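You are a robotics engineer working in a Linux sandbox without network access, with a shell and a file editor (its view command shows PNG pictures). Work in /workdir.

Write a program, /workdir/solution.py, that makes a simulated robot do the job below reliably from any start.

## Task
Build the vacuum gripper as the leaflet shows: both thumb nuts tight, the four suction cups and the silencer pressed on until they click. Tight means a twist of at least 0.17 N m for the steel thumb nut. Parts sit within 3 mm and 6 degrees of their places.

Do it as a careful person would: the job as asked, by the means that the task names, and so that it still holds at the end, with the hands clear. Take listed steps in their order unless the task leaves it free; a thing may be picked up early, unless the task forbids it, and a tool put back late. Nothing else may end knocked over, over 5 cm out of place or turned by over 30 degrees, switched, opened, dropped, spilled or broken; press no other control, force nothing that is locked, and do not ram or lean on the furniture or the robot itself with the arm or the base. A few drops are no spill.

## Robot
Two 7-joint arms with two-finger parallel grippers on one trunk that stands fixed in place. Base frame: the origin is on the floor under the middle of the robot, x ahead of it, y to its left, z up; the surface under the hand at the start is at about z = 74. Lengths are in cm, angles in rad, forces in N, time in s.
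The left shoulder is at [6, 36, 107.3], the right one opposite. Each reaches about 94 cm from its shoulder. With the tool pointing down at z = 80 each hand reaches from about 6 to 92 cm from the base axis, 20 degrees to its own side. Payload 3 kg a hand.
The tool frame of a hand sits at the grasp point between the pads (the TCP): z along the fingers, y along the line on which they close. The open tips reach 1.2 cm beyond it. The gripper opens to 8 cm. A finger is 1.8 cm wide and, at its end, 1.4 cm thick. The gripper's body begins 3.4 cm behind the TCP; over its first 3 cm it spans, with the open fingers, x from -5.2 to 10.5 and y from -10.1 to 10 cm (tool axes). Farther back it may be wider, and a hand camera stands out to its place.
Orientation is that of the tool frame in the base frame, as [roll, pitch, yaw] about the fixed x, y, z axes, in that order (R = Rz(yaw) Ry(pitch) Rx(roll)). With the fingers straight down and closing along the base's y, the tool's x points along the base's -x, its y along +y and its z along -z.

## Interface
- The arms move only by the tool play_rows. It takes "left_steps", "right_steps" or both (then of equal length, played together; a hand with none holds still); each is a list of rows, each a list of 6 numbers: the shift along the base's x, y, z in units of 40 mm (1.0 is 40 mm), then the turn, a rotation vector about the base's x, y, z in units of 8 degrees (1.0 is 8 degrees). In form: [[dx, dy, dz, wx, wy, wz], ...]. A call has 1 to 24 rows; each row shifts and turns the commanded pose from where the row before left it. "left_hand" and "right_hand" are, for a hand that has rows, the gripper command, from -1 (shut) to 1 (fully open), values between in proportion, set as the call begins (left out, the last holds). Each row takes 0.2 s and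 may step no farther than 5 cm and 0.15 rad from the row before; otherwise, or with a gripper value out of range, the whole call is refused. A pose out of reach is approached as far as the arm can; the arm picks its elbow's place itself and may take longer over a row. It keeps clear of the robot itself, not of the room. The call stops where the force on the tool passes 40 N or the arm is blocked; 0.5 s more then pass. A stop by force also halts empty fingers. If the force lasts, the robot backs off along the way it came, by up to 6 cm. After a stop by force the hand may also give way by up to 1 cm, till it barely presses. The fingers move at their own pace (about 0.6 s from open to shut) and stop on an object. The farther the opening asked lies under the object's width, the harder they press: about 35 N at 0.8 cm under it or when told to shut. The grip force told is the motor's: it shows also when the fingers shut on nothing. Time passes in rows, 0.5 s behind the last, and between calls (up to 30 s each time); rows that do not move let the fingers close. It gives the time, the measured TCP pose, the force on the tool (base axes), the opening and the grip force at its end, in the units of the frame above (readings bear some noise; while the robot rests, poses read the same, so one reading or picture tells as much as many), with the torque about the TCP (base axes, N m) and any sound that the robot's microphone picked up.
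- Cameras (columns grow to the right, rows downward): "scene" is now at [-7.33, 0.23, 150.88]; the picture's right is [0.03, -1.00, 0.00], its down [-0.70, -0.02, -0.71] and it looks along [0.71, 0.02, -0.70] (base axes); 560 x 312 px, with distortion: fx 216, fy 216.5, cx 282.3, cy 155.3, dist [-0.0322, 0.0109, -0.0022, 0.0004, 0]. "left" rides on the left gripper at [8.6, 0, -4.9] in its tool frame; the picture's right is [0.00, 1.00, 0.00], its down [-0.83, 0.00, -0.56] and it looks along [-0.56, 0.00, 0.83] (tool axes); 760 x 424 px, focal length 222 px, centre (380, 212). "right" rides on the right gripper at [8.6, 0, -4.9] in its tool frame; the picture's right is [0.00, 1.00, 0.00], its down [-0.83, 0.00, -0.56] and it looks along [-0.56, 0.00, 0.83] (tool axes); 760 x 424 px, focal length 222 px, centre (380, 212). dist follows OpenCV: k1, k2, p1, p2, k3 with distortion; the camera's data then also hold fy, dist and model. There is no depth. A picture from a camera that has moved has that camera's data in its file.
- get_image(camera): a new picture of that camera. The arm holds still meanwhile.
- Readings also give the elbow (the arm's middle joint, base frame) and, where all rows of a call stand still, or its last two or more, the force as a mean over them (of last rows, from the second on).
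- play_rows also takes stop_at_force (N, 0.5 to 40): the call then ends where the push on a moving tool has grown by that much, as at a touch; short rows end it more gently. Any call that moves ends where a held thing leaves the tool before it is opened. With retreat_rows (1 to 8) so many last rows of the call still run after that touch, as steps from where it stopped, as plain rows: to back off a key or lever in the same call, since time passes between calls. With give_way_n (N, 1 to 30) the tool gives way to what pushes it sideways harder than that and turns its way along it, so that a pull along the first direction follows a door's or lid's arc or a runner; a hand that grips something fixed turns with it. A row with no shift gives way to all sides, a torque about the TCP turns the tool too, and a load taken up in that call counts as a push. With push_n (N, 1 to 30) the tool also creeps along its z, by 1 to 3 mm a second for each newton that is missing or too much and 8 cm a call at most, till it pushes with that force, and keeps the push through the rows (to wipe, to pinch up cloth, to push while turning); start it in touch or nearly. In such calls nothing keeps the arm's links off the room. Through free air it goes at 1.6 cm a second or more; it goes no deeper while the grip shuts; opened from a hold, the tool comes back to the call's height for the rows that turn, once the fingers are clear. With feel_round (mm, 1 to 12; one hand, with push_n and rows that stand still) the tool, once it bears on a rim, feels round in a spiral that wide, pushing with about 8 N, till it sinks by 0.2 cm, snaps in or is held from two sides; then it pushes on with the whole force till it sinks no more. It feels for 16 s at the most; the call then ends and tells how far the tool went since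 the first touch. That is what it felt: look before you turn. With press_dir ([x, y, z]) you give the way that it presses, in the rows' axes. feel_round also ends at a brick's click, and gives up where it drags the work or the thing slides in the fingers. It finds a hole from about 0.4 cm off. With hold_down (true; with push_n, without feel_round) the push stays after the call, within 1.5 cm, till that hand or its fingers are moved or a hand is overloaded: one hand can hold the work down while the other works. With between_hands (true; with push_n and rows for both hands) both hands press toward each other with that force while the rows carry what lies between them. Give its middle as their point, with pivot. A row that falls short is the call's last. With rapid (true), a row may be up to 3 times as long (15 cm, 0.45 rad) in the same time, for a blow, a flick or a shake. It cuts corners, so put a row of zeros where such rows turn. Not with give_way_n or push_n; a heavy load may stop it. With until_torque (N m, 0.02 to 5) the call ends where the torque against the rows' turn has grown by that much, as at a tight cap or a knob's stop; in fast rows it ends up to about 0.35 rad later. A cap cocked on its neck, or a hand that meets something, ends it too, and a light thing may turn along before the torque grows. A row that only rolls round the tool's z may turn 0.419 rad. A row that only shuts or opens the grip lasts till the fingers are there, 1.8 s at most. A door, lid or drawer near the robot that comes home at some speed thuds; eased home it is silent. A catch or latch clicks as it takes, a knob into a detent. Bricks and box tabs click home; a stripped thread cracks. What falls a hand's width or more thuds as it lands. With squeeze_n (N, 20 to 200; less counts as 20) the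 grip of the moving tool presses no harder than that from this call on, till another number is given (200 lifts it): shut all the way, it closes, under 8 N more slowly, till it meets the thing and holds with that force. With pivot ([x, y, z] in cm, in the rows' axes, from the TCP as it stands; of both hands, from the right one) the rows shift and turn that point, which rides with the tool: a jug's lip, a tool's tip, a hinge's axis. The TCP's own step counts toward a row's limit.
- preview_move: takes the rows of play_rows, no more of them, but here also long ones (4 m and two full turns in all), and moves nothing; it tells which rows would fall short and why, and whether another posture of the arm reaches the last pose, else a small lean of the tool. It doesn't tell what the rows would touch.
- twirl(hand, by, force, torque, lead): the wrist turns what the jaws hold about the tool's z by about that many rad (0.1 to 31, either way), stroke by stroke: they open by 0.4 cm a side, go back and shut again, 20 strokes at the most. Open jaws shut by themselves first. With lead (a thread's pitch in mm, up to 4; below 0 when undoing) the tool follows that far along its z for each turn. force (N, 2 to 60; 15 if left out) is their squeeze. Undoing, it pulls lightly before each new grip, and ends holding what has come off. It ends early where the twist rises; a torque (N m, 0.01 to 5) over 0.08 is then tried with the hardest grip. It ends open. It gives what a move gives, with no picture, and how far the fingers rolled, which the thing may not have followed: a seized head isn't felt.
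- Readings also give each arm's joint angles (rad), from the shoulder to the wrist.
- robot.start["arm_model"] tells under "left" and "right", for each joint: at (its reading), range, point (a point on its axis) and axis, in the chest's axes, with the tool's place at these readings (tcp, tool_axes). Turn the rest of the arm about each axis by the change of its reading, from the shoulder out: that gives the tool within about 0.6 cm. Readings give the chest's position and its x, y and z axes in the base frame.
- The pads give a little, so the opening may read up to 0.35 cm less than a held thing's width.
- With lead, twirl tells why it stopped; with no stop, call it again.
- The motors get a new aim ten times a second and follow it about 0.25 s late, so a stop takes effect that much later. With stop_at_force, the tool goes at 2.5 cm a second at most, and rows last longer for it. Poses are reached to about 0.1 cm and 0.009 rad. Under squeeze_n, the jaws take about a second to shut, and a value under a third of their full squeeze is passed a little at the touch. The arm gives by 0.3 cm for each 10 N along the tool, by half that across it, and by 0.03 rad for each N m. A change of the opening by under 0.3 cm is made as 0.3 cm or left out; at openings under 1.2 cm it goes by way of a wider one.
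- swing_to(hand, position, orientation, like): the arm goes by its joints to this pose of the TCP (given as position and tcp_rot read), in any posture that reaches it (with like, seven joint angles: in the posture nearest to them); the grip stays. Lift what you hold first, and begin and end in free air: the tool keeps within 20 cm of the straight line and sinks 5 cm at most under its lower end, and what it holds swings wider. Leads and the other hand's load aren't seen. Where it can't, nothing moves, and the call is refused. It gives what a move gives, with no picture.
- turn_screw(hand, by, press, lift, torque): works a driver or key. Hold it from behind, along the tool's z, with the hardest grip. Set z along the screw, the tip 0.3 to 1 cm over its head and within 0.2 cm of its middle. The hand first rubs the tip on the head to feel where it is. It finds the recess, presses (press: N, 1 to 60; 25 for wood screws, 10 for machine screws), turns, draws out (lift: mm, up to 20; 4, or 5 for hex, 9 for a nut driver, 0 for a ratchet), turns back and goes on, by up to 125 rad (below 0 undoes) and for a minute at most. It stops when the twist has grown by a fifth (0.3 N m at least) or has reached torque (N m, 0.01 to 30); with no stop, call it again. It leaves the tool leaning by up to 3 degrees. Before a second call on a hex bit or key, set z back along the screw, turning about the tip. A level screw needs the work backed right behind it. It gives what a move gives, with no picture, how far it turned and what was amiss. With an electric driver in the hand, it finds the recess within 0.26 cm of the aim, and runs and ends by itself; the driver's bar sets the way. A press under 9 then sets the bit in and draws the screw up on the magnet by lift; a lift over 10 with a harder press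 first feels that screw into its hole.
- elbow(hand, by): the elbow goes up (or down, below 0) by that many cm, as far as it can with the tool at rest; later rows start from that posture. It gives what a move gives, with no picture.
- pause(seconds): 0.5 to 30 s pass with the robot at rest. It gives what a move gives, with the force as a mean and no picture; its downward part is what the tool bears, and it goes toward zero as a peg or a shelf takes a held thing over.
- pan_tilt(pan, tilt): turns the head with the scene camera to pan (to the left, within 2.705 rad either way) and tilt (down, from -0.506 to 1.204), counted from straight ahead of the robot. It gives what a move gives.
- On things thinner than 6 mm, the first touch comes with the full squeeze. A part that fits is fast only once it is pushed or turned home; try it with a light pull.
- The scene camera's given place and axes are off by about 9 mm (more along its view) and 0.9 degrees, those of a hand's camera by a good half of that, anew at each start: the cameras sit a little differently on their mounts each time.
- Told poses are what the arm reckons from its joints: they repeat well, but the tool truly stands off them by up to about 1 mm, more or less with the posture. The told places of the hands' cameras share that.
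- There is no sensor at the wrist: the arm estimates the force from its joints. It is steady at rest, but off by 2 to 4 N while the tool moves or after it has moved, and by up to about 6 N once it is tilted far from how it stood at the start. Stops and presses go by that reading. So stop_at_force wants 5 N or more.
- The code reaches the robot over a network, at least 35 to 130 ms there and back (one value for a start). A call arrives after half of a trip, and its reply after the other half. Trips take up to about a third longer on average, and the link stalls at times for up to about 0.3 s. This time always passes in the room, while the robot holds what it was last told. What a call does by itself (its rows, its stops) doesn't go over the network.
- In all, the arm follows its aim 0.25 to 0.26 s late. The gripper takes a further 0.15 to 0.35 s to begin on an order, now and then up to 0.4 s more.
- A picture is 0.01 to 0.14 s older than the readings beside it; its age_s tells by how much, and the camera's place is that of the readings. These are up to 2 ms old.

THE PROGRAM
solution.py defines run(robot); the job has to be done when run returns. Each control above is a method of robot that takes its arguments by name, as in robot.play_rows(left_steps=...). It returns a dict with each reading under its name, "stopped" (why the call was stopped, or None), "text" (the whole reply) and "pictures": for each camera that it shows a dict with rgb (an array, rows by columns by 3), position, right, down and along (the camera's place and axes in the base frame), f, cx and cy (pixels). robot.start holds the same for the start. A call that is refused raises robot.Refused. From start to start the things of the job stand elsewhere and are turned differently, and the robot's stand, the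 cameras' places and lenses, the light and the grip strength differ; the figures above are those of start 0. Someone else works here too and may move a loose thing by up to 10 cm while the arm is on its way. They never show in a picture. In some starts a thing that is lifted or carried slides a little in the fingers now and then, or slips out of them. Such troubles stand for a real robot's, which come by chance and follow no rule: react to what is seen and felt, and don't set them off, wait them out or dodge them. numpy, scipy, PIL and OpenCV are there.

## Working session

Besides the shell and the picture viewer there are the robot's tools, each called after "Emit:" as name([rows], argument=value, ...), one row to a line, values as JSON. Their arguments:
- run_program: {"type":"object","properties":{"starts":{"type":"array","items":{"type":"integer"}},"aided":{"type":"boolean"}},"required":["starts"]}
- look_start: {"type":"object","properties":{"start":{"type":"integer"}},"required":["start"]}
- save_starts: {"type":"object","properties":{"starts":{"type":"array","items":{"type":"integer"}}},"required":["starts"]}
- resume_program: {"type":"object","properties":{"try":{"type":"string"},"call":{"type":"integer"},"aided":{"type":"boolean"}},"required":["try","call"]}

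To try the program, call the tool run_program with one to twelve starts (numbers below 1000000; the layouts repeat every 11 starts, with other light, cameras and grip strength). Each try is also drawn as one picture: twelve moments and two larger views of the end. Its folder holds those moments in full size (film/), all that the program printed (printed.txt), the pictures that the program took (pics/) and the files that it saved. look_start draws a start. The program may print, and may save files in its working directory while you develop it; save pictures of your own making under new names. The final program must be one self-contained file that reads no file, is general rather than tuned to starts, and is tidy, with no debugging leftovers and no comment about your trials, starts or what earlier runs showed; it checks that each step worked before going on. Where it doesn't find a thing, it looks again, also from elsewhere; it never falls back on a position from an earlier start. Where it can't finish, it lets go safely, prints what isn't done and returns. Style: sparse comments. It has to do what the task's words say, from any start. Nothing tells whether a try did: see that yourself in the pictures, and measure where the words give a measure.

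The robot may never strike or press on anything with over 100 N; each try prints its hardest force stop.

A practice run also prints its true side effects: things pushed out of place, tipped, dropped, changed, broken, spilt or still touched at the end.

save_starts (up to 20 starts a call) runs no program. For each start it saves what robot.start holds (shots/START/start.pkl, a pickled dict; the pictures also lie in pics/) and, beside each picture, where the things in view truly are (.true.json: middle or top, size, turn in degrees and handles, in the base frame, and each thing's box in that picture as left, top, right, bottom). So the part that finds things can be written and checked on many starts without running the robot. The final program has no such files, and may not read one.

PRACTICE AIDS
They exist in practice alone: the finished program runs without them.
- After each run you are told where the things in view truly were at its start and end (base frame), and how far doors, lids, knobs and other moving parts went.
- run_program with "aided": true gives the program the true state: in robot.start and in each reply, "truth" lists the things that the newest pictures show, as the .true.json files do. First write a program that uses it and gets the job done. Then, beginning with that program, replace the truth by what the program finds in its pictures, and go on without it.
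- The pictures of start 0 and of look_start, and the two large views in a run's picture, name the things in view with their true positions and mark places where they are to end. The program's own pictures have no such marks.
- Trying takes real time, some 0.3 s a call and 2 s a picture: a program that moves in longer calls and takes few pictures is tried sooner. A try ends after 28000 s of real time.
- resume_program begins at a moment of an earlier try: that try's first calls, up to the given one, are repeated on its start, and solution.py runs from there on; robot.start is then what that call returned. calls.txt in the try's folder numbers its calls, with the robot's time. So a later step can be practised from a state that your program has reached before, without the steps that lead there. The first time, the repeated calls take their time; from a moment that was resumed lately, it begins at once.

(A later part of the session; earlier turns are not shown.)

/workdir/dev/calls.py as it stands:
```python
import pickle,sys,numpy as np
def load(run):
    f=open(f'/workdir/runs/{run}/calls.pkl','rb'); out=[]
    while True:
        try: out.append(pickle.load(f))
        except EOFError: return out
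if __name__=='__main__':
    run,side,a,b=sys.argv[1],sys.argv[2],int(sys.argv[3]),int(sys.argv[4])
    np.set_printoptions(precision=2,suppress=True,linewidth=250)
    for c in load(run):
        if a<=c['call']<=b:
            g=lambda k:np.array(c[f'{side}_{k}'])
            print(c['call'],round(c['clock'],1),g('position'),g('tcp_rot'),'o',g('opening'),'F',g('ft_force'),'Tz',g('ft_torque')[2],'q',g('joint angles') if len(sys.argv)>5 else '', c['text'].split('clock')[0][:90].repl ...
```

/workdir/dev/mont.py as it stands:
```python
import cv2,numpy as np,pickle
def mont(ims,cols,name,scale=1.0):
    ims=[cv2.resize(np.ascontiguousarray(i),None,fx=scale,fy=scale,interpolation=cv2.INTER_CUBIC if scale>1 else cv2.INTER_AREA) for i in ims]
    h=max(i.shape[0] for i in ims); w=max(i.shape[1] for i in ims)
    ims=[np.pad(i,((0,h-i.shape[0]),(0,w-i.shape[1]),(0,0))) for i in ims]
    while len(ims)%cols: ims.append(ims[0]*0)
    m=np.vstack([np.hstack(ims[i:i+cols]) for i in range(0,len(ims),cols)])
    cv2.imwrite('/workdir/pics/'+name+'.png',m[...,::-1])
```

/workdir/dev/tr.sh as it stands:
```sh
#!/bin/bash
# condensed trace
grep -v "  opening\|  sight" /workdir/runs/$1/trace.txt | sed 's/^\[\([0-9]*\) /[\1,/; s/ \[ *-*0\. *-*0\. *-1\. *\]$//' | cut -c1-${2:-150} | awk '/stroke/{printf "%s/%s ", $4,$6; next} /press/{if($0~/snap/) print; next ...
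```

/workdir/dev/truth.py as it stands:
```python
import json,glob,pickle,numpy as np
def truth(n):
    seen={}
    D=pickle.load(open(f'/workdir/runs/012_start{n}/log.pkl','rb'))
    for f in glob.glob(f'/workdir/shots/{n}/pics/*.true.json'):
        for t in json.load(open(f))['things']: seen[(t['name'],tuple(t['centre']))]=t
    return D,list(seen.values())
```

```bash
cd /workdir/dev
for s in 1 3 5 8; do echo "== $s"; ./tr.sh 021_start$s 260 | grep -v "insert None\|sits True True\|text heard: snap\|press\|set down None" | cut -c1-330| awk '/take/ && $0 !~ /seen 0\.[0-6]/ {printf "%s:%s ", $4,substr($5,1,1); next} {print}'; done
```

```text
== 1
[19,v12 t16] survey [80.54  8.19] -95.06 0.91 lacking {} bar[65.2, 37.7]:0.97 bar[59.8, 41.8]:0.98 ste[64.8, 12.2]:0.88 ste[73.5, 20.8]:0.91 ste[87.0, 39.6]:0.87 ste[62.5, 17.0]:0.89 nut[69.6, 28.0]:0.98 nut[89.2, -20.3]:0.88 cup[67.5, 16.3]:0.96 cup[60.5, -5.
[19,v12 t16] haul [-6  2  0] []
manifold:l [45,v25 t78] survey [74.56 10.38] -91.02 0.97 lacking {} bar[65.2, 37.7]:0.98 bar[59.8, 41.8]:0.98 ste[87.0, 39.6]:0.94 ste[64.8, 12.2]:0.87 ste[73.5, 20.8]:0.91 ste[62.5, 17.0]:0.88 nut[69.6, 28.0]:0.98 nut[89.2, -20.4]:0.92 cup[60.5, -5.3]:0.96 cup[65.8, 3.1
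stem:l stem:l [63,v30 t126]   text stopped in row 4 (left hand): the held thing left the tool; the commanded pose is now the measured one
[63,v30 t126] TROUBLE the stem slipped out of the fingers
[82,v42 t141] survey [74.56 10.39] -91.03 0.95 lacking {} bar[65.2, 37.7]:0.98 bar[59.8, 41.8]:0.98 ste[87.0, 39.6]:0.95 ste[64.9, 12.1]:0.87 ste[73.5, 20.8]:0.91 nut[69.6, 28.0]:0.98 nut[89.2, -20.4]:0.90 cup[60.5, -5.3]:0.95 cup[65.8, 3.1]:0.95 cup[67.5, 16.
stem:l stem:l stem:l stem:l [121,v52 t228]   text stopped in row 4 (left hand): the held thing left the tool; the commanded pose is now the measured one
[121,v52 t228] TROUBLE the stem slipped out of the fingers
[140,v64 t245] survey [74.56 10.39] -91.06 0.94 lacking {} bar[65.1, 37.7]:0.98 bar[59.8, 41.8]:0.98 ste[68.4, -8.7]:0.94 nut[69.6, 28.0]:0.98 nut[89.2, -20.3]:0.89 cup[60.5, -5.3]:0.94 cup[65.8, 3.1]:0.93 cup[67.5, 16.3]:0.95 cup[64.6, -18.1]:0.88 sil[87.0, 2
stem:l bar:l [164,v71 t298]   insert STOP [-0.01  0.05  1.  ] [-0.6, -0.2, 1.2]
[165,v71 t299]   leant [0.02 0.04 1.  ] [0.2, 0.6, 7.0]
[166,v71 t302]   felt [0.06 0.01 0.02] [-0.7, 0.6, 0.7] 
bar:l nut:l [194,v79 t350]   insert STOP [-0.01 -0.02  0.01] [-0.2, 0.9, 0.2]
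0.83/0.0 1.66/0.0 2.5/0.0 3.33/0.0 4.16/0.0 4.99/0.0 5.82/0.0 5.98/0.0 6.21/1.0 [288,v80 t493] TROUBLE the manifold has shifted
[307,v92 t518] survey [69.02 10.24] 89.45 0.91 lacking {} nut[89.2, -20.3]:0.91 cup[60.5, -5.3]:0.95 cup[60.6, 10.6]:0.92 cup[64.6, -18.1]:0.89 cup[71.8, 17.7]:0.86 sil[87.0, 21.0]L:0.90
nut:r nut:r [327,v96 t572]   insert STOP [ 0.03 -0.04  0.98] [-2.1, -0.4, -0.9]
[328,v96 t573]   leant [ 0.03 -0.08  0.94] [-4.2, -2.8, 6.0]
[329,v96 t576]   felt [-0.06 -0.18  0.03] [-0.3, -0.6, -1.1] 
0.83/0.0 1.66/0.0 2.49/0.0 3.33/0.0 4.16/0.0 4.99/0.0 5.82/0.0 5.98/0.0 [375,v96 t672]   felt twist [-0.1  -0.14] [-0.04  0.06  0.1  -0.01  0.05  0.08  0.17  0.25  0.27  0.37  0.36  0.23  0.19  0.06]
6.03/1.0 [411,v97 t731] TROUBLE the manifold has shifted
[430,v109 t756] survey [67.42  7.93] 35.25 0.87 lacking {} cup[77.4, 13.7]L:0.92 cup[60.5, -5.3]:0.96 cup[64.6, -18.1]:0.89 cup[60.6, 10.6]:0.89 sil[87.0, 21.0]L:0.88
cup:l cup:r cup:l cup:r [486,v119 t874] hand over [ 0.    0.63 -0.78] [ 0.   -0.63 -0.78] [-1.  0. -0.] [54.  0. 95.]
[494,v120 t887] swing right [ 57.98 -54.1   95.02] [-1.58  0.6   1.33  2.15 -0.72  0.98  0.16]
cup:l cup:r cup:r silencer:l silencer:r [561,v131 t1018] hand over [ 0.    0.71 -0.71] [-0.   -0.71 -0.71] [-1.  0. -0.] [54.  0. 95.]
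[576,v134 t1046]   insert STOP [-0.02  0.01  0.33] [-1.3, 0.5, 1.0]
[577,v134 t1048]   leant [-0.01  0.01  0.32] [-3.8, 1.8, 6.8]
[604,v147 t1072] survey [67.25  8.01] 36.5 0.87 lacking {} 
== 3
[18,v12 t12] survey [71.11  0.42] -3.85 0.96 lacking {} bar[61.7, 15.3]:0.98 bar[59.2, 0.9]:0.98 ste[85.1, -9.8]:0.92 ste[90.1, 5.9]:0.96 ste[74.4, 17.3]:0.92 ste[68.7, -13.9]:0.90 nut[74.0, -15.4]:0.98 nut[86.3, -37.5]:0.82 cup[80.1, -10.1]:0.95 cup[89.8, -8.
[18,v12 t12] haul [-8  0  0] ['bar']
bar:l [27,v13 t60] haul [-8  0  0] []
manifold:r [53,v26 t98] survey [63.86  0.22] -20.83 0.96 lacking {} bar[61.7, 15.3]:0.98 bar[67.7, 19.5]:0.97 ste[90.1, 5.9]:0.95 ste[85.1, -9.8]:0.92 ste[74.4, 17.3]:0.93 ste[68.7, -13.9]:0.92 nut[74.0, -15.4]:0.98 nut[86.3, -37.4]:0.87 cup[80.1, -10.1]:0.94 cup[64.7, -
stem:r [63,v29 t136]   insert STOP [-0.02  0.06  0.67] [-1.2, -1.2, -0.8]
[64,v29 t137]   leant [-0.02  0.05  0.66] [-4.9, -3.4, 7.4]
[65,v29 t139]   felt [-0.07 -0.06  0.02] [-2.2, -2.9, 1.3] 
stem:l stem:l [92,v35 t185] set down STOP [-0.    0.06  0.24] [-0.8, -0.5, -0.2] [ 61.61 -16.37  76.54]
stem:l [108,v39 t212] swing left [58.02 53.88 95.02] [ 0.93  0.61 -1.34  2.15  0.73  0.98 -0.83]
stem:r stem:r [128,v43 t252]   insert STOP [0.03 0.04 0.7 ] [-1.2, -0.6, -0.3]
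[129,v43 t253]   leant [ 0.01 -0.    0.62] [-3.5, -5.1, 6.0]
[130,v43 t255]   felt [-0.1  -0.07 -0.03] [-0.5, 0.4, -0.5] 
bar:r [146,v47 t280]   insert STOP [ 0.04 -0.02  0.96] [-0.9, -0.1, -0.2]
[147,v47 t281]   leant [ 0.02 -0.01  0.52] [-1.4, -0.2, 0.5]
bar:l nut:r [176,v55 t334]   insert STOP [-0.06 -0.    0.83] [-2.0, 0.4, 0.0]
[177,v55 t335]   leant [-0.01  0.01  0.44] [-1.9, 0.6, 1.0]
0.83/0.0 1.66/0.0 2.49/0.0 3.33/0.0 4.16/0.0 4.99/0.0 5.82/0.0 5.98/0.0 6.21/1.0 [272,v56 t486] TROUBLE the manifold has shifted
[291,v68 t512] survey [64.93 -4.21] -133.2 0.86 lacking {} nut[86.3, -37.4]:0.81 cup[89.8, -8.6]:0.95 cup[80.1, -10.1]:0.92 cup[66.0, -27.4]:0.94 sil[79.4, -14.6]L:0.87 cup[89.8, -8.6]:0.96
nut:r nut:r [311,v72 t583]   insert STOP [ 0.06 -0.02  0.89] [-2.4, 0.6, -0.3]
[312,v72 t584]   leant [ 0.07 -0.02  0.89] [-5.9, -1.5, 7.7]
[313,v72 t586]   felt [-0.07 -0.08 -0.04] [-2.4, -0.5, -0.5] 
0.83/0.0 1.66/0.0 2.49/0.0 3.33/0.0 4.16/0.0 4.99/0.0 5.82/0.0 5.98/0.0 [359,v72 t686]   felt twist [-0.04 -0.07] [ 0.06 -0.12  0.1  -0.04 -0.02  0.24  0.22  0.02  0.17  0.23  0.07 -0.15  0.1   0.33]
5.98/1.0 [395,v73 t746] TROUBLE the manifold has shifted
[414,v85 t771] survey [69.18 -4.19] 130.69 0.86 lacking {} cup[89.8, -8.6]:0.96 cup[80.1, -10.1]:0.94 cup[55.1, -2.2]L:0.90 cup[66.0, -27.4]:0.93 sil[79.4, -14.6]L:0.87
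cup:r cup:r cup:r [459,v94 t868] set down STOP [0.08 0.01 0.01] [-0.2, 0.3, 1.3] [64.15 14.05 76.06]
cup:r cup:r cup:r [496,v100 t927] hand over [ 0.    0.63 -0.78] [-0.   -0.63 -0.78] [-1.  0. -0.] [54.  0. 95.]
[505,v101 t944]   text stopped in row 2 (left hand): the held thing left the tool; the commanded pose is now the measured one
[505,v101 t944] TROUBLE the cup slipped out of the fingers
[524,v113 t960] survey [68.91 -4.33] 130.74 0.85 lacking {} cup[61.0, 13.6]L:0.87 sil[79.4, -14.6]L:0.88
cup:r [533,v114 t989] hand over [ 0.  1. -0.] [ 0. -1. -0.] [-1.  0. -0.] [54.  0. 95.]
[545,v115 t1010] set down STOP [-0.07  0.05  0.04] [-0.5, -0.4, 0.3] [64.4 14.  76.4]
cup:l silencer:r [573,v120 t1061] hand over [ 0.    0.71 -0.71] [-0.   -0.71 -0.71] [-1.  0. -0.] [54.  0. 95.]
[581,v121 t1074] swing right [ 58.04 -54.04  95.13] [-1.56  0.53  1.28  2.16 -0.65  0.93  0.11]
[589,v123 t1092]   insert STOP [ 0.03 -0.03  0.33] [-1.1, 0.2, -0.3]
[590,v123 t1094]   leant [ 0.04 -0.04  0.3 ] [-3.9, 1.9, 6.8]
[617,v136 t1122] survey [68.71 -4.2 ] 131.2 0.84 lacking {} 
== 5
[19,v12 t16] survey [ 78.5  -19.14] -66.15 0.98 lacking {} bar[63.2, 14.0]:0.98 bar[61.0, -0.8]:0.97 ste[90.3, -24.0]:0.96 ste[82.0, 15.8]:0.93 ste[68.0, -26.4]:0.89 ste[61.3, -11.7]:0.89 nut[79.1, -6.8]:0.92 cup[70.6, -45.5]:0.96 cup[85.3, -7.0]:0.97 cup[68.3
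stem:r stem:r [44,v19 t83]   insert STOP [ 0.06 -0.02  0.62] [0.1, -0.5, -0.7]
[45,v19 t84]   leant [ 0.06 -0.02  0.62] [-3.9, -1.8, 7.0]
[46,v19 t87]   felt [ 0.02  0.   -0.  ] [0.4, 0.2, 1.1] 
stem:r stem:r stem:l stem:r bar:r bar:r nut:r 0.83/0.0 1.66/0.0 2.49/0.0 3.33/0.0 4.16/0.0 4.99/0.0 5.82/0.0 5.98/0.0 6.21/1.0 [228,v42 t375] TROUBLE the manifold has shifted
[247,v54 t399] survey [ 79.56 -15.45] -146.41 0.88 lacking {} nut[89.5, -39.2]:0.86 cup[70.5, -45.5]:0.96 cup[85.4, -7.0]:0.95 cup[68.3, -14.8]:0.94 cup[68.4, -21.1]:0.93 sil[63.5, -17.2]L:0.88
[247,v54 t399] haul [-6 -6  0] ['cup']
cup:r [256,v55 t433] haul [-6 -6  0] []
manifold:r [281,v68 t465] survey [ 73.78 -21.11] -150.81 0.89 lacking {} nut[89.5, -39.2]:0.81 cup[70.5, -45.5]:0.96 cup[70.4, -4.0]:0.95 cup[85.4, -7.0]:0.95 cup[68.3, -14.8]:0.93 sil[63.5, -17.2]L:0.85
nut:r [287,v69 t494]   text stopped in row 5 (right hand): the held thing left the tool; the commanded pose is now the measured one
[287,v69 t494] TROUBLE the nut slipped out of the fingers
[306,v81 t511] survey [ 73.78 -21.11] -150.87 0.88 lacking {} nut[89.4, -39.0]:0.84 cup[70.5, -45.5]:0.96 cup[85.4, -7.0]:0.97 cup[70.4, -4.0]:0.96 cup[68.3, -14.9]:0.93 sil[63.5, -17.2]L:0.84
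nut:r nut:r [326,v85 t569]   insert STOP [-0.03 -0.07  0.01] [0.6, -0.3, 0.1]
0.83/0.0 1.66/0.0 2.49/0.0 3.33/0.0 4.16/0.0 4.99/0.0 5.82/0.0 5.98/0.0 [366,v85 t662]   felt twist [-0.18  0.03] [ 0.15  0.07 -0.14  0.23  0.28 -0.07  0.05 -0.04 -0.09  0.22]
6.13/1.0 [402,v86 t714] TROUBLE the manifold has shifted
[421,v98 t741] survey [ 72.17 -15.71] 2.37 0.86 lacking {} cup[70.5, -45.5]:0.97 cup[85.4, -7.0]:0.96 cup[70.4, -4.0]:0.96 cup[81.7, -18.1]L:0.88 sil[65.5, -5.2]L:0.80
cup:r [430,v99 t776] hand over [ 0.  1. -0.] [ 0. -1. -0.] [-1.  0. -0.] [54.  0. 95.]
[443,v100 t801] set down STOP [0.03 0.11 0.23] [-0.6, -1.3, -0.2] [72.   3.2 76.4]
cup:r cup:r cup:l cup:r cup:r silencer:r silencer:l [545,v119 t981] hand over [ 0.   -0.71 -0.71] [-0.    0.71 -0.71] [1. 0. 0.] [54.  0. 95.]
[562,v122 t1012]   insert STOP [0.01 0.01 0.34] [1.9, -0.2, 0.2]
[563,v122 t1014]   leant [0.02 0.01 0.33] [-0.8, -0.9, 4.9]
[590,v135 t1040] survey [ 71.75 -15.73] 1.28 0.88 lacking {} 
== 8
[18,v12 t13] survey [68.13  0.64] 9.11 0.9 lacking {} bar[63.2, 25.1]:0.96 bar[84.6, 33.6]:0.92 ste[78.3, 11.3]:0.93 ste[57.3, 6.1]:0.92 ste[61.4, 13.0]:0.85 ste[70.8, 25.8]:0.89 nut[78.9, -11.6]:0.97 nut[65.6, -22.5]:0.98 cup[68.6, -22.1]L:0.91 cup[71.1, 11.4
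stem:r stem:r stem:l stem:l bar:l bar:l nut:r [111,v39 t196]   insert STOP [0.01 0.   0.01] [-1.2, -1.1, 3.4]
0.83/0.0 1.66/0.0 2.5/0.0 3.33/0.0 4.16/0.0 4.99/0.0 5.82/0.0 5.98/0.0 6.21/1.0 [205,v40 t343] TROUBLE the manifold has shifted
[224,v52 t367] survey [70.21  0.54] -41.75 0.84 lacking {} nut[65.6, -22.5]:0.98 cup[68.6, -22.2]L:0.93 cup[82.9, 12.2]:0.96 cup[71.2, 11.4]:0.95 cup[65.9, -30.6]:0.94 sil[86.7, 10.5]L:0.85
nut:r 0.83/0.0 1.66/0.0 2.49/0.0 3.33/0.0 4.16/0.0 4.99/0.0 5.82/0.0 5.98/0.0 [274,v55 t493]   felt twist [-0.03 -0.1 ] [0.11 0.23 0.24 0.39 0.38 0.32 0.27 0.32]
5.98/1.0 [310,v56 t553] TROUBLE the manifold has shifted
[329,v68 t579] survey [73.46  5.31] 151.11 0.87 lacking {} cup[68.6, -22.1]L:0.92 cup[82.9, 12.2]:0.96 cup[74.2, 14.6]L:0.94 cup[65.9, -30.6]:0.94 sil[86.7, 10.5]L:0.87
cup:r cup:l [358,v73 t649] hand over [ 0. -1. -0.] [ 0.  1. -0.] [1. 0. 0.] [54.  0. 95.]
cup:l cup:r cup:l [408,v80 t736] hand over [ 0.   -0.63 -0.78] [ 0.    0.63 -0.78] [1. 0. 0.] [54.  0. 95.]
[419,v81 t756] set down STOP [-0.01  0.05  0.16] [-1.3, -0.9, -0.1] [62.4 -5.2 76.4]
cup:r [439,v85 t791] swing right [ 57.96 -54.11  95.02] [ 0.76  0.38 -1.13  2.17  0.46  0.85 -0.66]
cup:l cup:l silencer:l silencer:r [481,v92 t876] hand over [ 0.    0.71 -0.71] [ 0.   -0.71 -0.71] [-1.  0. -0.] [54.  0. 95.]
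[494,v95 t908]   insert STOP [-0.04 -0.01  0.49] [1.4, 0.9, 1.3]
[495,v95 t909]   leant [-0.01  0.    0.36] [0.3, 1.4, 5.0]
[496,v95 t923]   felt [-0.18  0.1  -0.15] [-1.9, 0.0, 0.9] 
[525,v108 t953] survey [73.39  5.38] 151.33 0.84 lacking {} 
```

```bash
cd /workdir/dev; python calls.py 020_start6 left 78 80; echo; python calls.py 021_start1 left 57 63; echo; python calls.py 021_start1 left 116 121; echo;  python calls.py 021_start3 left 498 505; echo; python calls.py 021_start5 right 284 287; grep -h "v42 t141\] survey" /workdir/runs/021_start1/trace.txt; grep -h -A8 "v42 t141\] survey" /workdir/runs/021_start1/trace.txt | tail -8 | cut -c1-200;  cat p2_shapes.py
```

```text
78 123.8 [57.33 27.97 75.44] [3.14 0.   1.53] o 3.1 F [-0.8 -1.9 -1.5] Tz 0.16 q  
79 124.9 [57.33 27.96 75.45] [3.14 0.   1.53] o 2.17 F [-1.3 -1.6 -0.5] Tz 0.17 q  
80 127.2 [72.35 11.68 82.22] [-3.14 -0.    2.73] o 0.0 F [-1.2 -1.3 -1.2] Tz 0.12 q  

57 117.8 [77.34  5.75 82.01] [-3.14 -0.    2.76] o 2.21 F [-0.3  0.3 -0.5] Tz -0.1 q  
59 120.5 [64.76 12.22 81.8 ] [ 3.14  0.   -3.  ] o 2.21 F [0.8 0.  0.6] Tz -0.24 q  
61 123.7 [64.81 12.09 76.67] [-3.14 -0.   -3.  ] o 2.21 F [ 0.7 -0.4 -0.4] Tz -0.38 q  
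62 124.6 [64.79 12.19 76.66] [-3.14 -0.   -3.  ] o 1.19 F [-0.2  0.3  1. ] Tz -0.43 q  
63 126.2 [67.34 12.65 83.46] [-3.14 -0.   -2.97] o 0.0 F [ 0.4 -1.4 -0.5] Tz -0.24 q  

116 219.2 [68.26 -8.78 76.62] [3.14 0.2  2.93] o 2.18 F [-0.4  0.6 -0.5] Tz -0.01 q  
117 222.8 [68.37 -8.73 81.65] [-3.14  0.   -0.36] o 2.18 F [-1.1  0.1  0.5] Tz -0.24 q  
119 226.0 [68.29 -8.77 76.64] [ 3.14 -0.01 -0.36] o 2.18 F [0.2 0.2 0.9] Tz -0.15 q  
120 227.2 [68.33 -8.76 76.58] [ 3.14 -0.   -0.36] o 1.19 F [0.6 0.1 1.5] Tz -0.14 q  
121 228.4 [68.51 -8.3  83.42] [ 3.14  0.   -0.35] o 0.0 F [-0.5 -0.5  0.8] Tz -0.1 q  

499 933.0 [54.13  1.91 96.28] [-3.14  0.67  1.57] o 3.86 F [-2.   0.5 -0.9] Tz 0.33 q  
500 934.4 [54.1   1.92 96.29] [-3.14  0.67  1.57] o 1.35 F [-4.4  0.2 -1.1] Tz 0.38 q  
501 935.6 [54.15  1.92 96.28] [-3.14  0.67  1.57] o 1.43 F [-2.1  0.  -1.8] Tz 0.32 q  
502 937.4 [54.13  1.9  96.3 ] [-3.14  0.67  1.57] o 1.43 F [-1.3  0.8 -1.6] Tz 0.45 q  
503 940.6 [54.13  1.91 96.28] [-3.14  0.67  1.57] o 1.43 F [-0.6  0.5 -0.7] Tz 0.21 q  
504 942.7 [64.38 14.05 84.36] [3.13 0.   1.84] o 1.43 F [-0.6 -1.5  0. ] Tz -0.01 q  
505 943.8 [64.4  13.97 78.97] [-3.14  0.    1.83] o 0.0 F [-0.2  1.1 -0.1] Tz 0.1 q  

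285 491.6 [ 89.33 -39.26  75.68] [ 3.14 -0.35 -0.04] o 3.46 F [1.6 1.9 0.3] Tz -0.32 q  
286 492.8 [ 89.32 -39.22  75.71] [ 3.14 -0.35 -0.04] o 2.34 F [ 0.4  1.3 -0.5] Tz -0.23 q  
287 494.5 [ 85.16 -39.03  82.44] [ 3.14 -0.35 -0.04] o 0.0 F [ 0.3 -0.3 -0.6] Tz -0.16 q  
[82 v42 t141] survey [74.56 10.39] -91.03 0.95 lacking {} bar[65.2, 37.7]:0.98 bar[59.8, 41.8]:0.98 ste[87.0, 39.6]:0.95 ste[64.9, 12.1]:0.87 ste[73.5, 20.8]:0.91 nut[69.6, 28.0]:0.98 nut[89.2, -20.4]:0.90 cup[60.5, -5.3]:0.95 cup[65.8, 3.1]:0.95 cup[67.5, 16.3]:0.94 cup[64.6, -18.1]:0.89 sil[87.0, 21.0]L:0.87
[85 v43 t171] take stem left [73.47 20.76 76.15] seen 0.85 [-0.02 -0.   -0.  ] [ 0.  0. -1.]
[87 v43 t176]   opening 1.19 [0.1, -0.1, -0.5]
[89 v44 t178]   sight 0.81 0.7 0.71 in hand [-0.06 -0.02  0.  ] [ 0. -0. -0.]
[91 v45 t180]   sight 0.75 0.54 0.53 in hand [-0.01 -0.03 -0.  ] [ 0. -0. -0.]
[93 v45 t184]   insert None [ 0.02  0.03 -0.01] [0.6, -0.6, 2.0]
[96 v46 t187]   sits True True 0.82 0.7 spin -0.0
[98 v47 t189] take stem left [64.87 12.12 76.15] seen 0.87 [-0.03  0.04 -0.  ] [ 0.  0. -1.]
[100 v47 t193]   opening 1.16 [-0.1, -0.3, 1.0]


# ---------------------------------------------------------------- shapes

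SOCKETS = [(x, y) for y in (-2.9, 2.9) for x in (-4.6, 4.6)]
STUDS = [(0, -2.9), (0, 2.9)]
PORT = (8.16, 0)
DECK = 1.8
ROUND = np.linspace(0, 2 * np.pi, 32, endpoint=False)


def radial(angles):
    return np.stack([np.cos(angles), np.sin(angles), 0 * angles], -1)


def grid(*axes):
    return np.stack(np.meshgrid(*axes, indexing="ij"), -1)


def box_distance(boxes, p):
    """Distance from points p to the nearest box (rows of low and high corner); below 0 inside."""
    nearest = np.inf
    for box in boxes:
        d = np.maximum(box[:3] - p, p - box[3:])
        outside = np.sqrt((np.maximum(d, 0) ** 2).sum(-1))
        nearest = np.minimum(nearest, np.where(outside > 0, outside, d.max(-1)))
    return nearest


def corners(boxes):
    return np.vstack([grid(*zip(box[:3], box[3:])).reshape(-1, 3) for box in boxes])


def box_surface(box, spacing):
    p = grid(*(np.linspace(a, b, 2 + int((b - a) / spacing)) for a, b in zip(box[:3], box[3:]))).reshape(-1, 3)
    return p[box_distance([box], p) > -1e-6]


def line_edges(a, b, n1, n2, crease=False, spacing=0.25):
    """Edge samples as rows of point, step along the edge, both faces' normals and crease flag."""
    n = max(1, int(round(np.linalg.norm(b - a) / spacing)))
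    return np.array([np.r_[a + (b - a) * f, (b - a) / n, n1, n2, crease] for f in (np.arange(n) + 0.5) / n])


def ring_edges(r, centre, n1=(0, 1), n2=(1, 0), crease=True):
    u = radial(ROUND)
    step = np.cross(Z, u) * r * ROUND[1]
    return np.c_[centre + r * u, step, n1[0] * u + n1[1] * Z, n2[0] * u + n2[1] * Z, np.full(len(u), crease)]


def outline_edges(corners, z, crease):
    corners = [np.array([x, y, z]) for x, y in corners]
    return np.vstack([line_edges(a, b, Z if z else -Z, unit(np.cross(b - a, Z)), crease)
                      for a, b in zip(corners, corners[1:] + corners[:1])])


class Shape:
    """A solid given by boxes or by a turned profile of (radius, height) pairs."""

    def __init__(self, boxes=(), profile=(), edges=None, coloured=9.0):
        self.boxes, self.profile, self.scale = np.array(boxes, float), np.array(profile, float), np.ones(3)
        if len(profile):
            r, h = self.profile.max(0)
            self.low, self.high = np.array([-r, -r, 0]), np.array([r, r, h])
        else:
            self.low, self.high = self.boxes[:, :3].min(0), self.boxes[:, 3:].max(0)
        self.middle, self.radius = (self.low + self.high) / 2, np.linalg.norm(self.high - self.low) / 2
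        self.cloud = np.vstack([r * radial(ROUND[::3]) + z * Z for r, z in self.rings(0.5)] +
                               [box_surface(box, 0.6) for box in self.boxes])
        self.edges = self.turned_edges() if edges is None else edges
        self.edges = self.edges[self.edges[:, 2] <= coloured]

    def rings(self, spacing):
        return [a + (b - a) * f for a, b in zip(self.profile, self.profile[1:]) if b[1] > a[1]
                for f in np.linspace(0, 1, 2 + int((b[1] - a[1]) / spacing))]

    def turned_edges(self):
        points = np.vstack([[0, 0], self.profile, [0, self.high[2]]])
        normals = unit(np.diff(points, axis=0)[:, ::-1] * [1, -1])
        rows = []
        for k, (r, z) in enumerate(self.profile):
            (r1, z1), (r2, z2) = normals[k], normals[k + 1]
            if r1 * z2 - z1 * r2 > 0:
                rows.append(ring_edges(r, z * Z, normals[k], normals[k + 1], False))
            far, top = points[k + 2]
            if top > z:
                rows += [line_edges(r * u + z * Z, far * u + top * Z, r2 * v + z2 * Z, r2 * w + z2 * Z)
                         for u, v, w in zip(*(radial(ROUND + d * ROUND[1]) for d in (0, -0.5, 0.5)))]
        return np.vstack(rows)

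    def distance(self, p):
        if not len(self.profile):
            return box_distance(self.boxes, p)
        p = p / self.scale
        radius = np.interp(p[..., 2], self.profile[:, 1], self.profile[:, 0])
        return np.maximum(np.hypot(p[..., 0], p[..., 1]) - radius, abs(p[..., 2] - self.middle[2]) - self.middle[2])

    def layer(self, inner, outer, spacing):
        """Points whose distance from the surface lies between inner and outer."""
        axes = [m + spacing * np.arange(-n, n + 1) for m, n in
                zip(self.middle, ((self.high - self.middle + max(outer, 0)) // spacing).astype(int))]
        p = grid(*axes).reshape(-1, 3)
        d = self.distance(p)
        return p[(d > inner) & (d <= outer)]


def manifold_shape():
    outline = [(-6.2, -4.5), (6.2, -4.5), (6.2, -1.6), (9.8, -1.6), (9.8, 1.6), (6.2, 1.6), (6.2, 4.5), (-6.2, 4.5)]
    boxes = [(-6.2, -4.5, 0, 6.2, 4.5, DECK), (6.2, -1.6, 0, 9.8, 1.6, DECK)]
    boxes += [(x - 0.3, y - 0.3, DECK, x + 0.3, y + 0.3, 4.4) for x, y in STUDS]
    edges = [outline_edges(outline, DECK, True), ring_edges(0.34, (*PORT, DECK))]
    edges += [ring_edges(0.89, (x, y, DECK)) for x, y in SOCKETS]
    return Shape(boxes, edges=np.vstack(edges))


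def bar_shape():
    outline = [(-5.9, -1.1), (5.9, -1.1), (5.9, 1.1), (-5.9, 1.1)]
    edges = [outline_edges(outline, z, False) for z in (0, 1)]
    edges += [ring_edges(r, (x, 0, 1)) for x, r in ((-4.6, 0.66), (0, 0.37), (4.6, 0.66))]
    return Shape([(-5.9, -1.1, 0, 5.9, 1.1, 1)], edges=np.vstack(edges))


def hand_boxes(opening):
    """Fingers, body, camera and wrist flange in the tool frame."""
    w = opening / 2
    finger = np.array([(-0.9, w, -0.6, 0.9, w + 1.45, TIP), (-1.0, w, -1.5, 1.0, w + 1.95, -0.6),
                       (-1.1, w, -3.4, 1.1, w + 2.65, -1.5)])
    body = [(-2.2, -10.2, -4.6, 2.2, 10.2, -3.4), (-3.2, -10.2, -11, 3.2, 10.2, -4.6), (-5.3, -2.2, -9, -3, 2.2, -4.8),
            (3, -1.6, -11, 11, 1.6, -3.8), (-4.5, -4.5, -16, 4.5, 4.5, -11)]
    return np.vstack([finger, finger[:, [0, 4, 2, 3, 1, 5]] * [1, -1, 1, 1, -1, 1], body])


SHAPES = {
    "manifold": manifold_shape(),
    "bar": bar_shape(),
    "stem": Shape(profile=[(0.68, 0), (0.79, 0.13), (0.79, 0.85), (0.6, 0.85), (0.6, 3.38), (0.39, 3.38), (0.39, 3.95),
                           (0.3, 4.3)], coloured=3.4),
    "cup": Shape(profile=[(0.66, 0), (0.74, 0.1), (0.74, 1.1), (1.03, 1.33), (0.62, 1.67), (1.2, 2.2)]),
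    "silencer": Shape(profile=[(0.28, 0), (0.28, 1.2), (0.64, 1.2), (0.75, 1.35), (0.75, 3.1), (0.62, 3.3)]),
    "nut": Shape(profile=[(1.25, 0), (1.25, 1.4)], edges=np.vstack([ring_edges(r, 1.4 * Z) for r in (1.25, 0.32)])),
}


def squashed(width):
    """A cup as it looks between fingers that close along its y."""
    shape = Shape(profile=SHAPES["cup"].profile)
    shape.scale = np.array([1, min(width / 2.3, 1), 1])
    shape.edges[:, :6] *= np.tile(shape.scale, 2)
    shape.edges[:, 6:12] = unit(shape.edges[:, 6:12].reshape(-1, 2, 3) / shape.scale).reshape(-1, 6)
    return shape


class Thing:
    def __init__(self, kind, T, shape=None, slots=()):
        self.kind, self.T, self.shape, self.slots = kind, T, shape or SHAPES[kind], slots
        self.support = self.score = self.moves = 0

    def at(self, T):
        return Thing(self.kind, T, self.shape, self.slots)

    def pieces(self, without=None):
        """The thing itself and whatever is mounted on it."""
        mounted = [slot.part(self) for slot in self.slots if slot.filled and slot is not without]
        return [Thing(self.kind, self.T) if self.slots else self] + mounted

    @property
    def middle(self):
        return apply(self.T, self.shape.middle)

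    @property
    def cloud(self):
        return apply(self.T, self.shape.cloud)

    @property
    def upright(self):
        return self.T[2, 2] > 0.99

    @property
    def toppled(self):
        return self.T[2, 2] < 0.4

    def distance(self, points):
        return self.shape.distance(apply(inv(self.T), points))
```

```bash
cd /workdir/dev; cat p3_vision.py; cat vw.py lib.py
```

```text
# ---------------------------------------------------------------- pictures

CONTRAST = {"stem": (-0.65, 0.35, 0.55), "cup": (-0.7, 0.5, 0.2), "silencer": (-0.6, 1.4, -0.8), "bar": (0, 1, 0)}
MOUNT_SPREAD = np.array([0.35, 0.35, 0.6] + [0.008] * 3)
FLAT = (0.5, 0.5, 0, 0, 0, 0.2)
LOOSE = (0.4, 0.4, 0.3, 0.15, 0.15, 0.2)
SEATED = (0.06, 0.06, 0.4, 0.02, 0.02, 0.01)


class Camera:
    """What is learnt about a hand camera: its mounting error and the table's colour in it."""

    def __init__(self):
        self.error, self.table = np.zeros(6), None


class View:
    def __init__(self, picture, camera, hand, opening):
        self.camera, self.hand, self.fingers = camera, hand, hand_boxes(opening)[:6]
        self.told = pose(np.column_stack([picture[k] for k in ("right", "down", "along")]), picture["position"])
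        self.f, self.centre = picture["f"], np.array([picture["cx"], picture["cy"]]) - 0.5
        self.image = cv2.GaussianBlur(picture["rgb"].astype(np.float32), (0, 0), 0.5)
        self.masks = self.classify()

    @property
    def T(self):
        return self.told @ pose(rot(self.camera.error[3:]), self.camera.error[:3])

    def project(self, points):
        c = apply(inv(self.T), points)
        return self.f * c[..., :2] / np.maximum(c[..., 2:], 0.5) + self.centre, c

    def back_project(self, pixels, z):
        T = self.T
        rays = np.c_[(pixels - self.centre) / self.f, np.ones(len(pixels))] @ T[:3, :3].T
        return T[:3, 3] + rays * ((z - T[2, 3]) / np.minimum(rays[:, 2], -1e-3))[:, None]

    def sample(self, image, pixels):
        """Values at the nearest pixels; 0 outside the picture."""
        x, y = (np.clip(pixels[..., k] + 0.5, 0, image.shape[1 - k] - 1).astype(int) for k in (0, 1))
        return image[y, x] * self.usable[y, x]

    def classify(self):
        usable = np.zeros(self.image.shape[:2], np.uint8)
        usable[3:-3, 3:-3] = 1
        for box in self.fingers:
            corners = grid(*zip(box[:3] - [0.3, 0.3, 1.5], box[3:] + [0.6, 0.3, 0.3])).reshape(-1, 3)
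            cv2.fillConvexPoly(usable, cv2.convexHull(self.project(apply(self.hand, corners))[0].astype(np.int32)), 0)
        usable[-12:] = 0
        self.usable = usable > 0
        log = np.log(cv2.GaussianBlur(self.image, (0, 0), 0.6) + 6)
        log[..., [0, 2]] -= log[..., 1:2]
        if self.camera.table is None:
            pixels = self.project(grid(np.arange(58, 92), np.arange(-40, 40), [TABLE]).reshape(-1, 3))[0]
            self.camera.table = np.median(log[tuple(pixels[self.sample(usable, pixels) > 0].astype(int).T[::-1])], 0)
        red, light, blue = np.moveaxis(log - self.camera.table, -1, 0)
        other = (red + blue > 0.17) | (abs(red - blue) > 0.17) | (light < -1.2)
        striped = cv2.dilate(((blue - red > 0.2) & (blue > 0.25)).astype(np.uint8), np.ones((13, 13))) > 0
        return {"any": other, "cup": red > 0.5, "stem": (blue < -0.2) & (red < 0.5) & (red - blue > 0.3) & (light < 0.05),
                "silencer": striped & (blue > 0.1), "bar": other & (light < -0.3) & (abs(red - blue) < 0.2)}

    def outline(self, thing, others):
        """The visible edge samples of a thing: points, pixels, outward normals, weights, crease flags."""
        R, eye, rows = thing.T[:3, :3], self.T[:3, 3], thing.shape.edges
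        points = apply(thing.T, rows[:, :3])
        sight = unit(eye - points)
        front1, front2 = (((rows[:, k:k + 3] @ R.T) * sight).sum(1) > 0 for k in (6, 9))
        crease = rows[:, 12] > 0
        pixels, c = self.project(points)
        size = self.image.shape[1::-1]
        seen = np.where(crease, front1, front1 != front2) & (c[:, 2] > 3) & \
            ((pixels > 8) & (pixels < np.array(size) - 14)).all(1)
        rows, points, sight, pixels, crease = rows[seen], points[seen], sight[seen], pixels[seen], crease[seen]
        out = unit(rows[:, 6:9] + rows[:, 9:12]) @ R.T
        ray = points[:, None] + sight[:, None] * np.arange(0.3, 12, 0.3)[:, None]
        seen = box_distance(self.fingers, apply(inv(self.hand), ray)).min(1, initial=9) > 0.2
        for other in others:
            if other is not thing and np.linalg.norm(other.middle - thing.middle) < 8 + other.shape.radius + thing.shape.radius:
                seen &= other.distance(ray).min(1, initial=9) > 0.08
        if len(thing.shape.profile):
            side = unit(out - sight * (out * sight).sum(1, keepdims=True))
            ray = (points + 0.07 * side)[:, None] + sight[:, None] * np.arange(-4, 4, 0.15)[:, None]
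            seen &= crease | (thing.distance(ray).min(1, initial=9) > 0)
        step = self.project(points + rows[:, 3:6] @ R.T)[0] - pixels
        normal = unit(step[:, ::-1] * [1, -1])
        across = np.cross(rows[:, 3:6] @ R.T, sight)
        across *= np.sign((across * out).sum(1))[:, None]
        normal *= np.where(((self.project(points + 0.05 * unit(across))[0] - pixels) * normal).sum(1) < 0, -1, 1)[:, None]
        weight = np.minimum(np.linalg.norm(step, axis=1) / 4, 1)
        return [a[seen] for a in (points, pixels, normal, weight, crease)]

    def edge_offsets(self, kind, pixels, normals, crease, reach):
        """How far along the normals the picture's edges lie, and how clear they are."""
        t = np.arange(-reach - 1, reach + 1.01, 0.25)
        at = (pixels[:, None] + t[:, None] * normals[:, None]).astype(np.float32)
        profile = cv2.remap(self.image, at[..., 0], at[..., 1], cv2.INTER_CUBIC)
        slope, t = (profile[:, 6:] - profile[:, :-6]) * np.exp(4.8 - self.camera.table[1]), t[3:-3]
        strength = np.linalg.norm(slope, axis=2)
        if kind in CONTRAST:
            strength = np.where(crease[:, None], strength, np.maximum(slope @ CONTRAST[kind], 0))
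        n, j = np.arange(len(pixels)), (strength * np.exp(-0.5 * (t / reach) ** 2)).argmax(1)
        for _ in range(3):
            j = np.clip(j, 1, len(t) - 2)
            j = j + (strength[n, j + 1] > strength[n, j]) - 1 * (strength[n, j - 1] > strength[n, j])
        inside = (j > 0) & (j < len(t) - 1)
        j = np.clip(j, 1, len(t) - 2)
        a, b, c = (strength[n, j + d] for d in (-1, 0, 1))
        offset = t[j] + 0.25 * np.clip(0.5 * (a - c) / np.minimum(a - 2 * b + c, -1e-3), -1, 1)
        return offset, inside * np.clip((b - 3) / 10, 0, 1)


def fit(views, spreads, others=(), reaches=(5, 4, 3, 2, 2), calibrate=False, axes=np.eye(3)):
    """Moves things till their outlines lie on the pictures' edges; spreads gives each one's freedom."""
    things = list(spreads)
    cameras = list({id(v.camera): v.camera for v in views}.values()) if calibrate else []
    others = [piece for t in others if t not in spreads for piece in t.pieces()]
    size = 6 * (len(things) + len(cameras))
    blocks = [slice(k, k + 6) for k in range(0, size, 6)]
    moved = np.concatenate([np.zeros(6 * len(things))] + [camera.error for camera in cameras])
    prior = np.diag(np.maximum(np.concatenate([*spreads.values()] + [MOUNT_SPREAD] * len(cameras)), 1e-5) ** -2.0)
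    for reach in reaches:
        H, g, pieces = prior.copy(), prior @ moved, [thing.pieces() for thing in things]
        everything = sum(pieces, others)
        for k, thing in enumerate(things):
            good = total = 0.0
            for view, piece in itertools.product(views, pieces[k]):
                T = view.T
                if np.linalg.norm(thing.middle - T[:3, 3]) > (36 if calibrate else 60):
                    continue
                points, pixels, normals, weight, crease = view.outline(piece, everything)
                if len(points) < 6:
                    continue
                offset, clear = view.edge_offsets(piece.kind, pixels, normals, crease, reach)
                weight = weight * (1 if piece.kind == thing.kind else 0.4)
                good, total = good + (weight * clear) @ (abs(offset) < 1.1), total + weight.sum()
                c = view.project(points)[1]
                pull = np.c_[normals, -(normals * c[:, :2]).sum(1) / c[:, 2]] * view.f / c[:, 2:]
                world = pull @ T[:3, :3].T
                J, index = np.c_[world @ axes, np.cross(points - thing.middle, world) @ axes], np.r_[blocks[k]]
                if calibrate:
                    J = np.c_[J, -pull, -np.cross(c, pull)]
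                    index = np.r_[index, blocks[len(things) + cameras.index(view.camera)]]
                w = weight * clear / (1 + (2.5 * offset / reach) ** 2) ** 2
                w *= min(1.0, 60 / max(w.sum(), 1))
                H[np.ix_(index, index)] += (J.T * w) @ J
                g[index] -= (J.T * w) @ offset
            thing.support = good / (total + 3)
        step = np.linalg.solve(H, -g)
        moved += step
        for thing, block in zip(things, blocks):
            thing.T = shifted(turned(thing.T, axes @ step[block][3:], thing.middle), axes @ step[block][:3])
        for camera, block in zip(cameras, blocks[len(things):]):
            camera.error += step[block]


def align_cameras(views):
    """First guess of the mounting errors: coloured parts must lie in the same place in all views."""
    cameras = list({id(v.camera): v.camera for v in views}.values())
    blobs = []
    for view in views:
        found = []
        for label, (kind, height) in enumerate((("cup", 1.25), ("stem", 1.6), ("silencer", 0.75))):
            _, _, stats, centres = cv2.connectedComponentsWithStats(view.masks[kind].astype(np.uint8))
            for (x, y, w, h, area), pixel in zip(stats[1:], centres[1:]):
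                p = view.back_project(pixel[None], TABLE + height)[0]
                far = np.linalg.norm(p - view.T[:3, 3])
                window = np.s_[max(y - 4, 0):y + h + 4, max(x - 4, 0):x + w + 4]
                alone = view.usable[window].all() and view.masks["any"][window].mean() < 0.75
                if alone and far < 42 and 1.0 < area * (far / view.f) ** 2 < 30:
                    found.append((*pixel, TABLE + height, label))
        blobs.append(np.array(found).reshape(-1, 4))
    label = np.concatenate([b[:, 3] for b in blobs])
    source = np.concatenate([np.full(len(b), k) for k, b in enumerate(blobs)])

    def places(x):
        for camera, error in zip(cameras, x.reshape(-1, 6)):
            camera.error = error * MOUNT_SPREAD
        return np.vstack([v.back_project(b[:, :2], b[:, 2])[:, :2] for v, b in zip(views, blobs)])

    x = np.zeros(6 * len(cameras))
    for spread in (1.0, 0.6, 0.3):
        p = places(x)
        near = np.linalg.norm(p[:, None] - p, axis=2) < 2.5 * spread
        i, j = np.nonzero(near & (label[:, None] == label) & (source[:, None] < source))
        x = least_squares(lambda x: np.r_[np.subtract(*places(x)[[i, j]]).ravel() * 2 / spread, x], x,
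                          loss="cauchy", max_nfev=15).x
    places(x)


def evidence(views, kinds, points):
    """For each kind, the share of the views in which the points look like it, and how well they are seen."""
    total, sums = 1e-9, [0.0] * len(kinds)
    for view in views:
        pixels, c = view.project(points)
        w = view.sample(view.usable, pixels) * (c[..., 2] > 3) * (20 / np.maximum(np.linalg.norm(c, axis=-1), 20)) ** 2
        total = total + w
        sums = [s + w * view.sample(view.masks[kind], pixels) for s, kind in zip(sums, kinds)]
    return [np.where(total > 0.15, s / total, np.nan).astype(np.float32) for s in sums] + [total]
from lib import *
def getview(run,k):
    l=pickle.load(open(f'/workdir/runs/{run}/view{k:03d}.pkl','rb')); c=Camera(); c.error=l['error']; c.table=l['table']
    v=View(l['pic'],c,l['pose'],l['opening']); b=Bench(); st=l['state']
    if st:
        b.manifold=Thing('manifold',st['manifold'],slots=b.slots); b.loose=[Thing(*x) for x in st['loose']]
        for s,(f,g) in zip(b.slots,st['slots']): s.filled,s.fast=f,g
    return v,b,l
def over(v,things,box=None,k=1):
    im=(255*(np.clip(v.image,0,255)/255)**.75).astype('u1')
    x0,y0,x1,y1=box or (0,0,760,424); im=cv2.resize(im[y0:y1,x0:x1],None,fx=k,fy=k,interpolation=cv2.INTER_CUBIC)
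    for t in things:
        for p in v.outline(t,things)[1]: cv2.circle(im,tuple(((p-[x0,y0]+.5)*k).astype(int)),1,(255,0,255),-1)
    return im
if __name__=='__main__':
    run=sys.argv[1]; ims=[]
    for k in map(int,sys.argv[2:]):
        v,b,l=getview(run,k); th=b.pieces() if b.manifold else []
        if l['held']: th.append(Thing(l['held'],v.hand@l['hold']))
        ims.append(over(v,th))
    mont(ims,2,'vw')
def getviews(run,k0,k1):
    cams={}; vs=[]
    for k in range(k0,k1+1):
        l=pickle.load(open(f'/workdir/runs/{run}/view{k:03d}.pkl','rb')); c=cams.setdefault(l['side'],Camera()); c.error=l['error']; c.table=l['table']
        vs.append(View(l['pic'],c,l['pose'],l['opening']))
    b=Bench(); st=l['state']
    if st:
        b.calibrated=True; b.manifold=Thing('manifold',st['manifold'],slots=b.slots); b.loose=[Thing(*x) for x in st['loose']]
        for s,(f,g) in zip(b.slots,st['slots']): s.filled,s.fast=f,g
    return vs,b,l
import glob,time,pickle,sys
for f in sorted(glob.glob('/workdir/dev/p[1-6]_*.py')): exec(compile(''.join('\n' if '#dbg' in l else l for l in open(f)),f,'exec'))
from truth import truth
from mont import mont
np.set_printoptions(precision=2,suppress=True,linewidth=200)
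def load(n):
    D,T=truth(n); cams={s:Camera() for s in SIDES}
    return [View(l['pic'],cams[l['side']],l['pose'],l['opening']) for l in D['log']],cams,T
def crop(view,thing,others=(),size=300,pad=8,reach=2):
    pts,q,nrm,w,cr=view.outline(thing,others)
    if len(q)<6: return np.zeros((9,9,3),'u1')
    off,cl=view.edge_offsets(thing.kind,q,nrm,cr,reach)
    lo=np.maximum(q.min(0)-pad,0).astype(int); hi=(q.max(0)+pad).astype(int); k=size/max(hi-lo)
    im=cv2.resize((255*(np.clip(view.image[lo[1]:hi[1],lo[0]:hi[0]],0,255)/255)**.75).astype('u1'),None,fx=k,fy=k,interpolation=cv2.INTER_CUBIC)
    for p,n,o,c in zip(q,nrm,off,cl):
        cv2.circle(im,tuple(((p-lo+.5)*k).astype(int)),1,(255,0,255),-1)
        if c>.2: cv2.line(im,tuple(((p-lo+.5)*k).astype(int)),tuple(((p+n*o-lo+.5)*k).astype(int)),(0,255,255),1)
    return im
```

```bash
cd /workdir/dev; export OMP_NUM_THREADS=1; python vw.py 020_start6 32 34 50 56; python - <<'EOF'
import pickle
for k in (38,49,53,65):
    v=pickle.load(open(f'/workdir/runs/020_start6/view{k:03d}.pkl','rb'))
    print(k,[(t['centre'],t['yaw'],t['tilt']) for t in v['state']['truth'] if 'bar' in t['name']])
EOF
```

```text
38 [([70.8, 15.9, 75.1], -24.0, 90), ([66.6, 22.7, 74.5], -177.0, 0)]
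49 [([70.8, 15.9, 75.1], -24.0, 90), ([66.6, 22.7, 74.5], -177.0, 0)]
53 [([71.4, 17.4, 74.5], -24.0, 180), ([72.5, 11.7, 76.3], 156.0, 0)]
65 [([71.4, 17.4, 74.5], -24.0, 180), ([72.5, 11.7, 76.3], 156.0, 0)]
```

View /workdir/dev/pics/vw.png

```text
The path /workdir/dev/pics/vw.png does not exist. Please provide a valid path.
```

```bash
cd /workdir/dev; cat mont.py; ls -t /workdir/pics 2>/dev/null | head -3
```

```text
import cv2,numpy as np,pickle
def mont(ims,cols,name,scale=1.0):
    ims=[cv2.resize(np.ascontiguousarray(i),None,fx=scale,fy=scale,interpolation=cv2.INTER_CUBIC if scale>1 else cv2.INTER_AREA) for i in ims]
    h=max(i.shape[0] for i in ims); w=max(i.shape[1] for i in ims)
    ims=[np.pad(i,((0,h-i.shape[0]),(0,w-i.shape[1]),(0,0))) for i in ims]
    while len(ims)%cols: ims.append(ims[0]*0)
    m=np.vstack([np.hstack(ims[i:i+cols]) for i in range(0,len(ims),cols)])
    cv2.imwrite('/workdir/pics/'+name+'.png',m[...,::-1])
vw.png
layouts.png
t3.png
```

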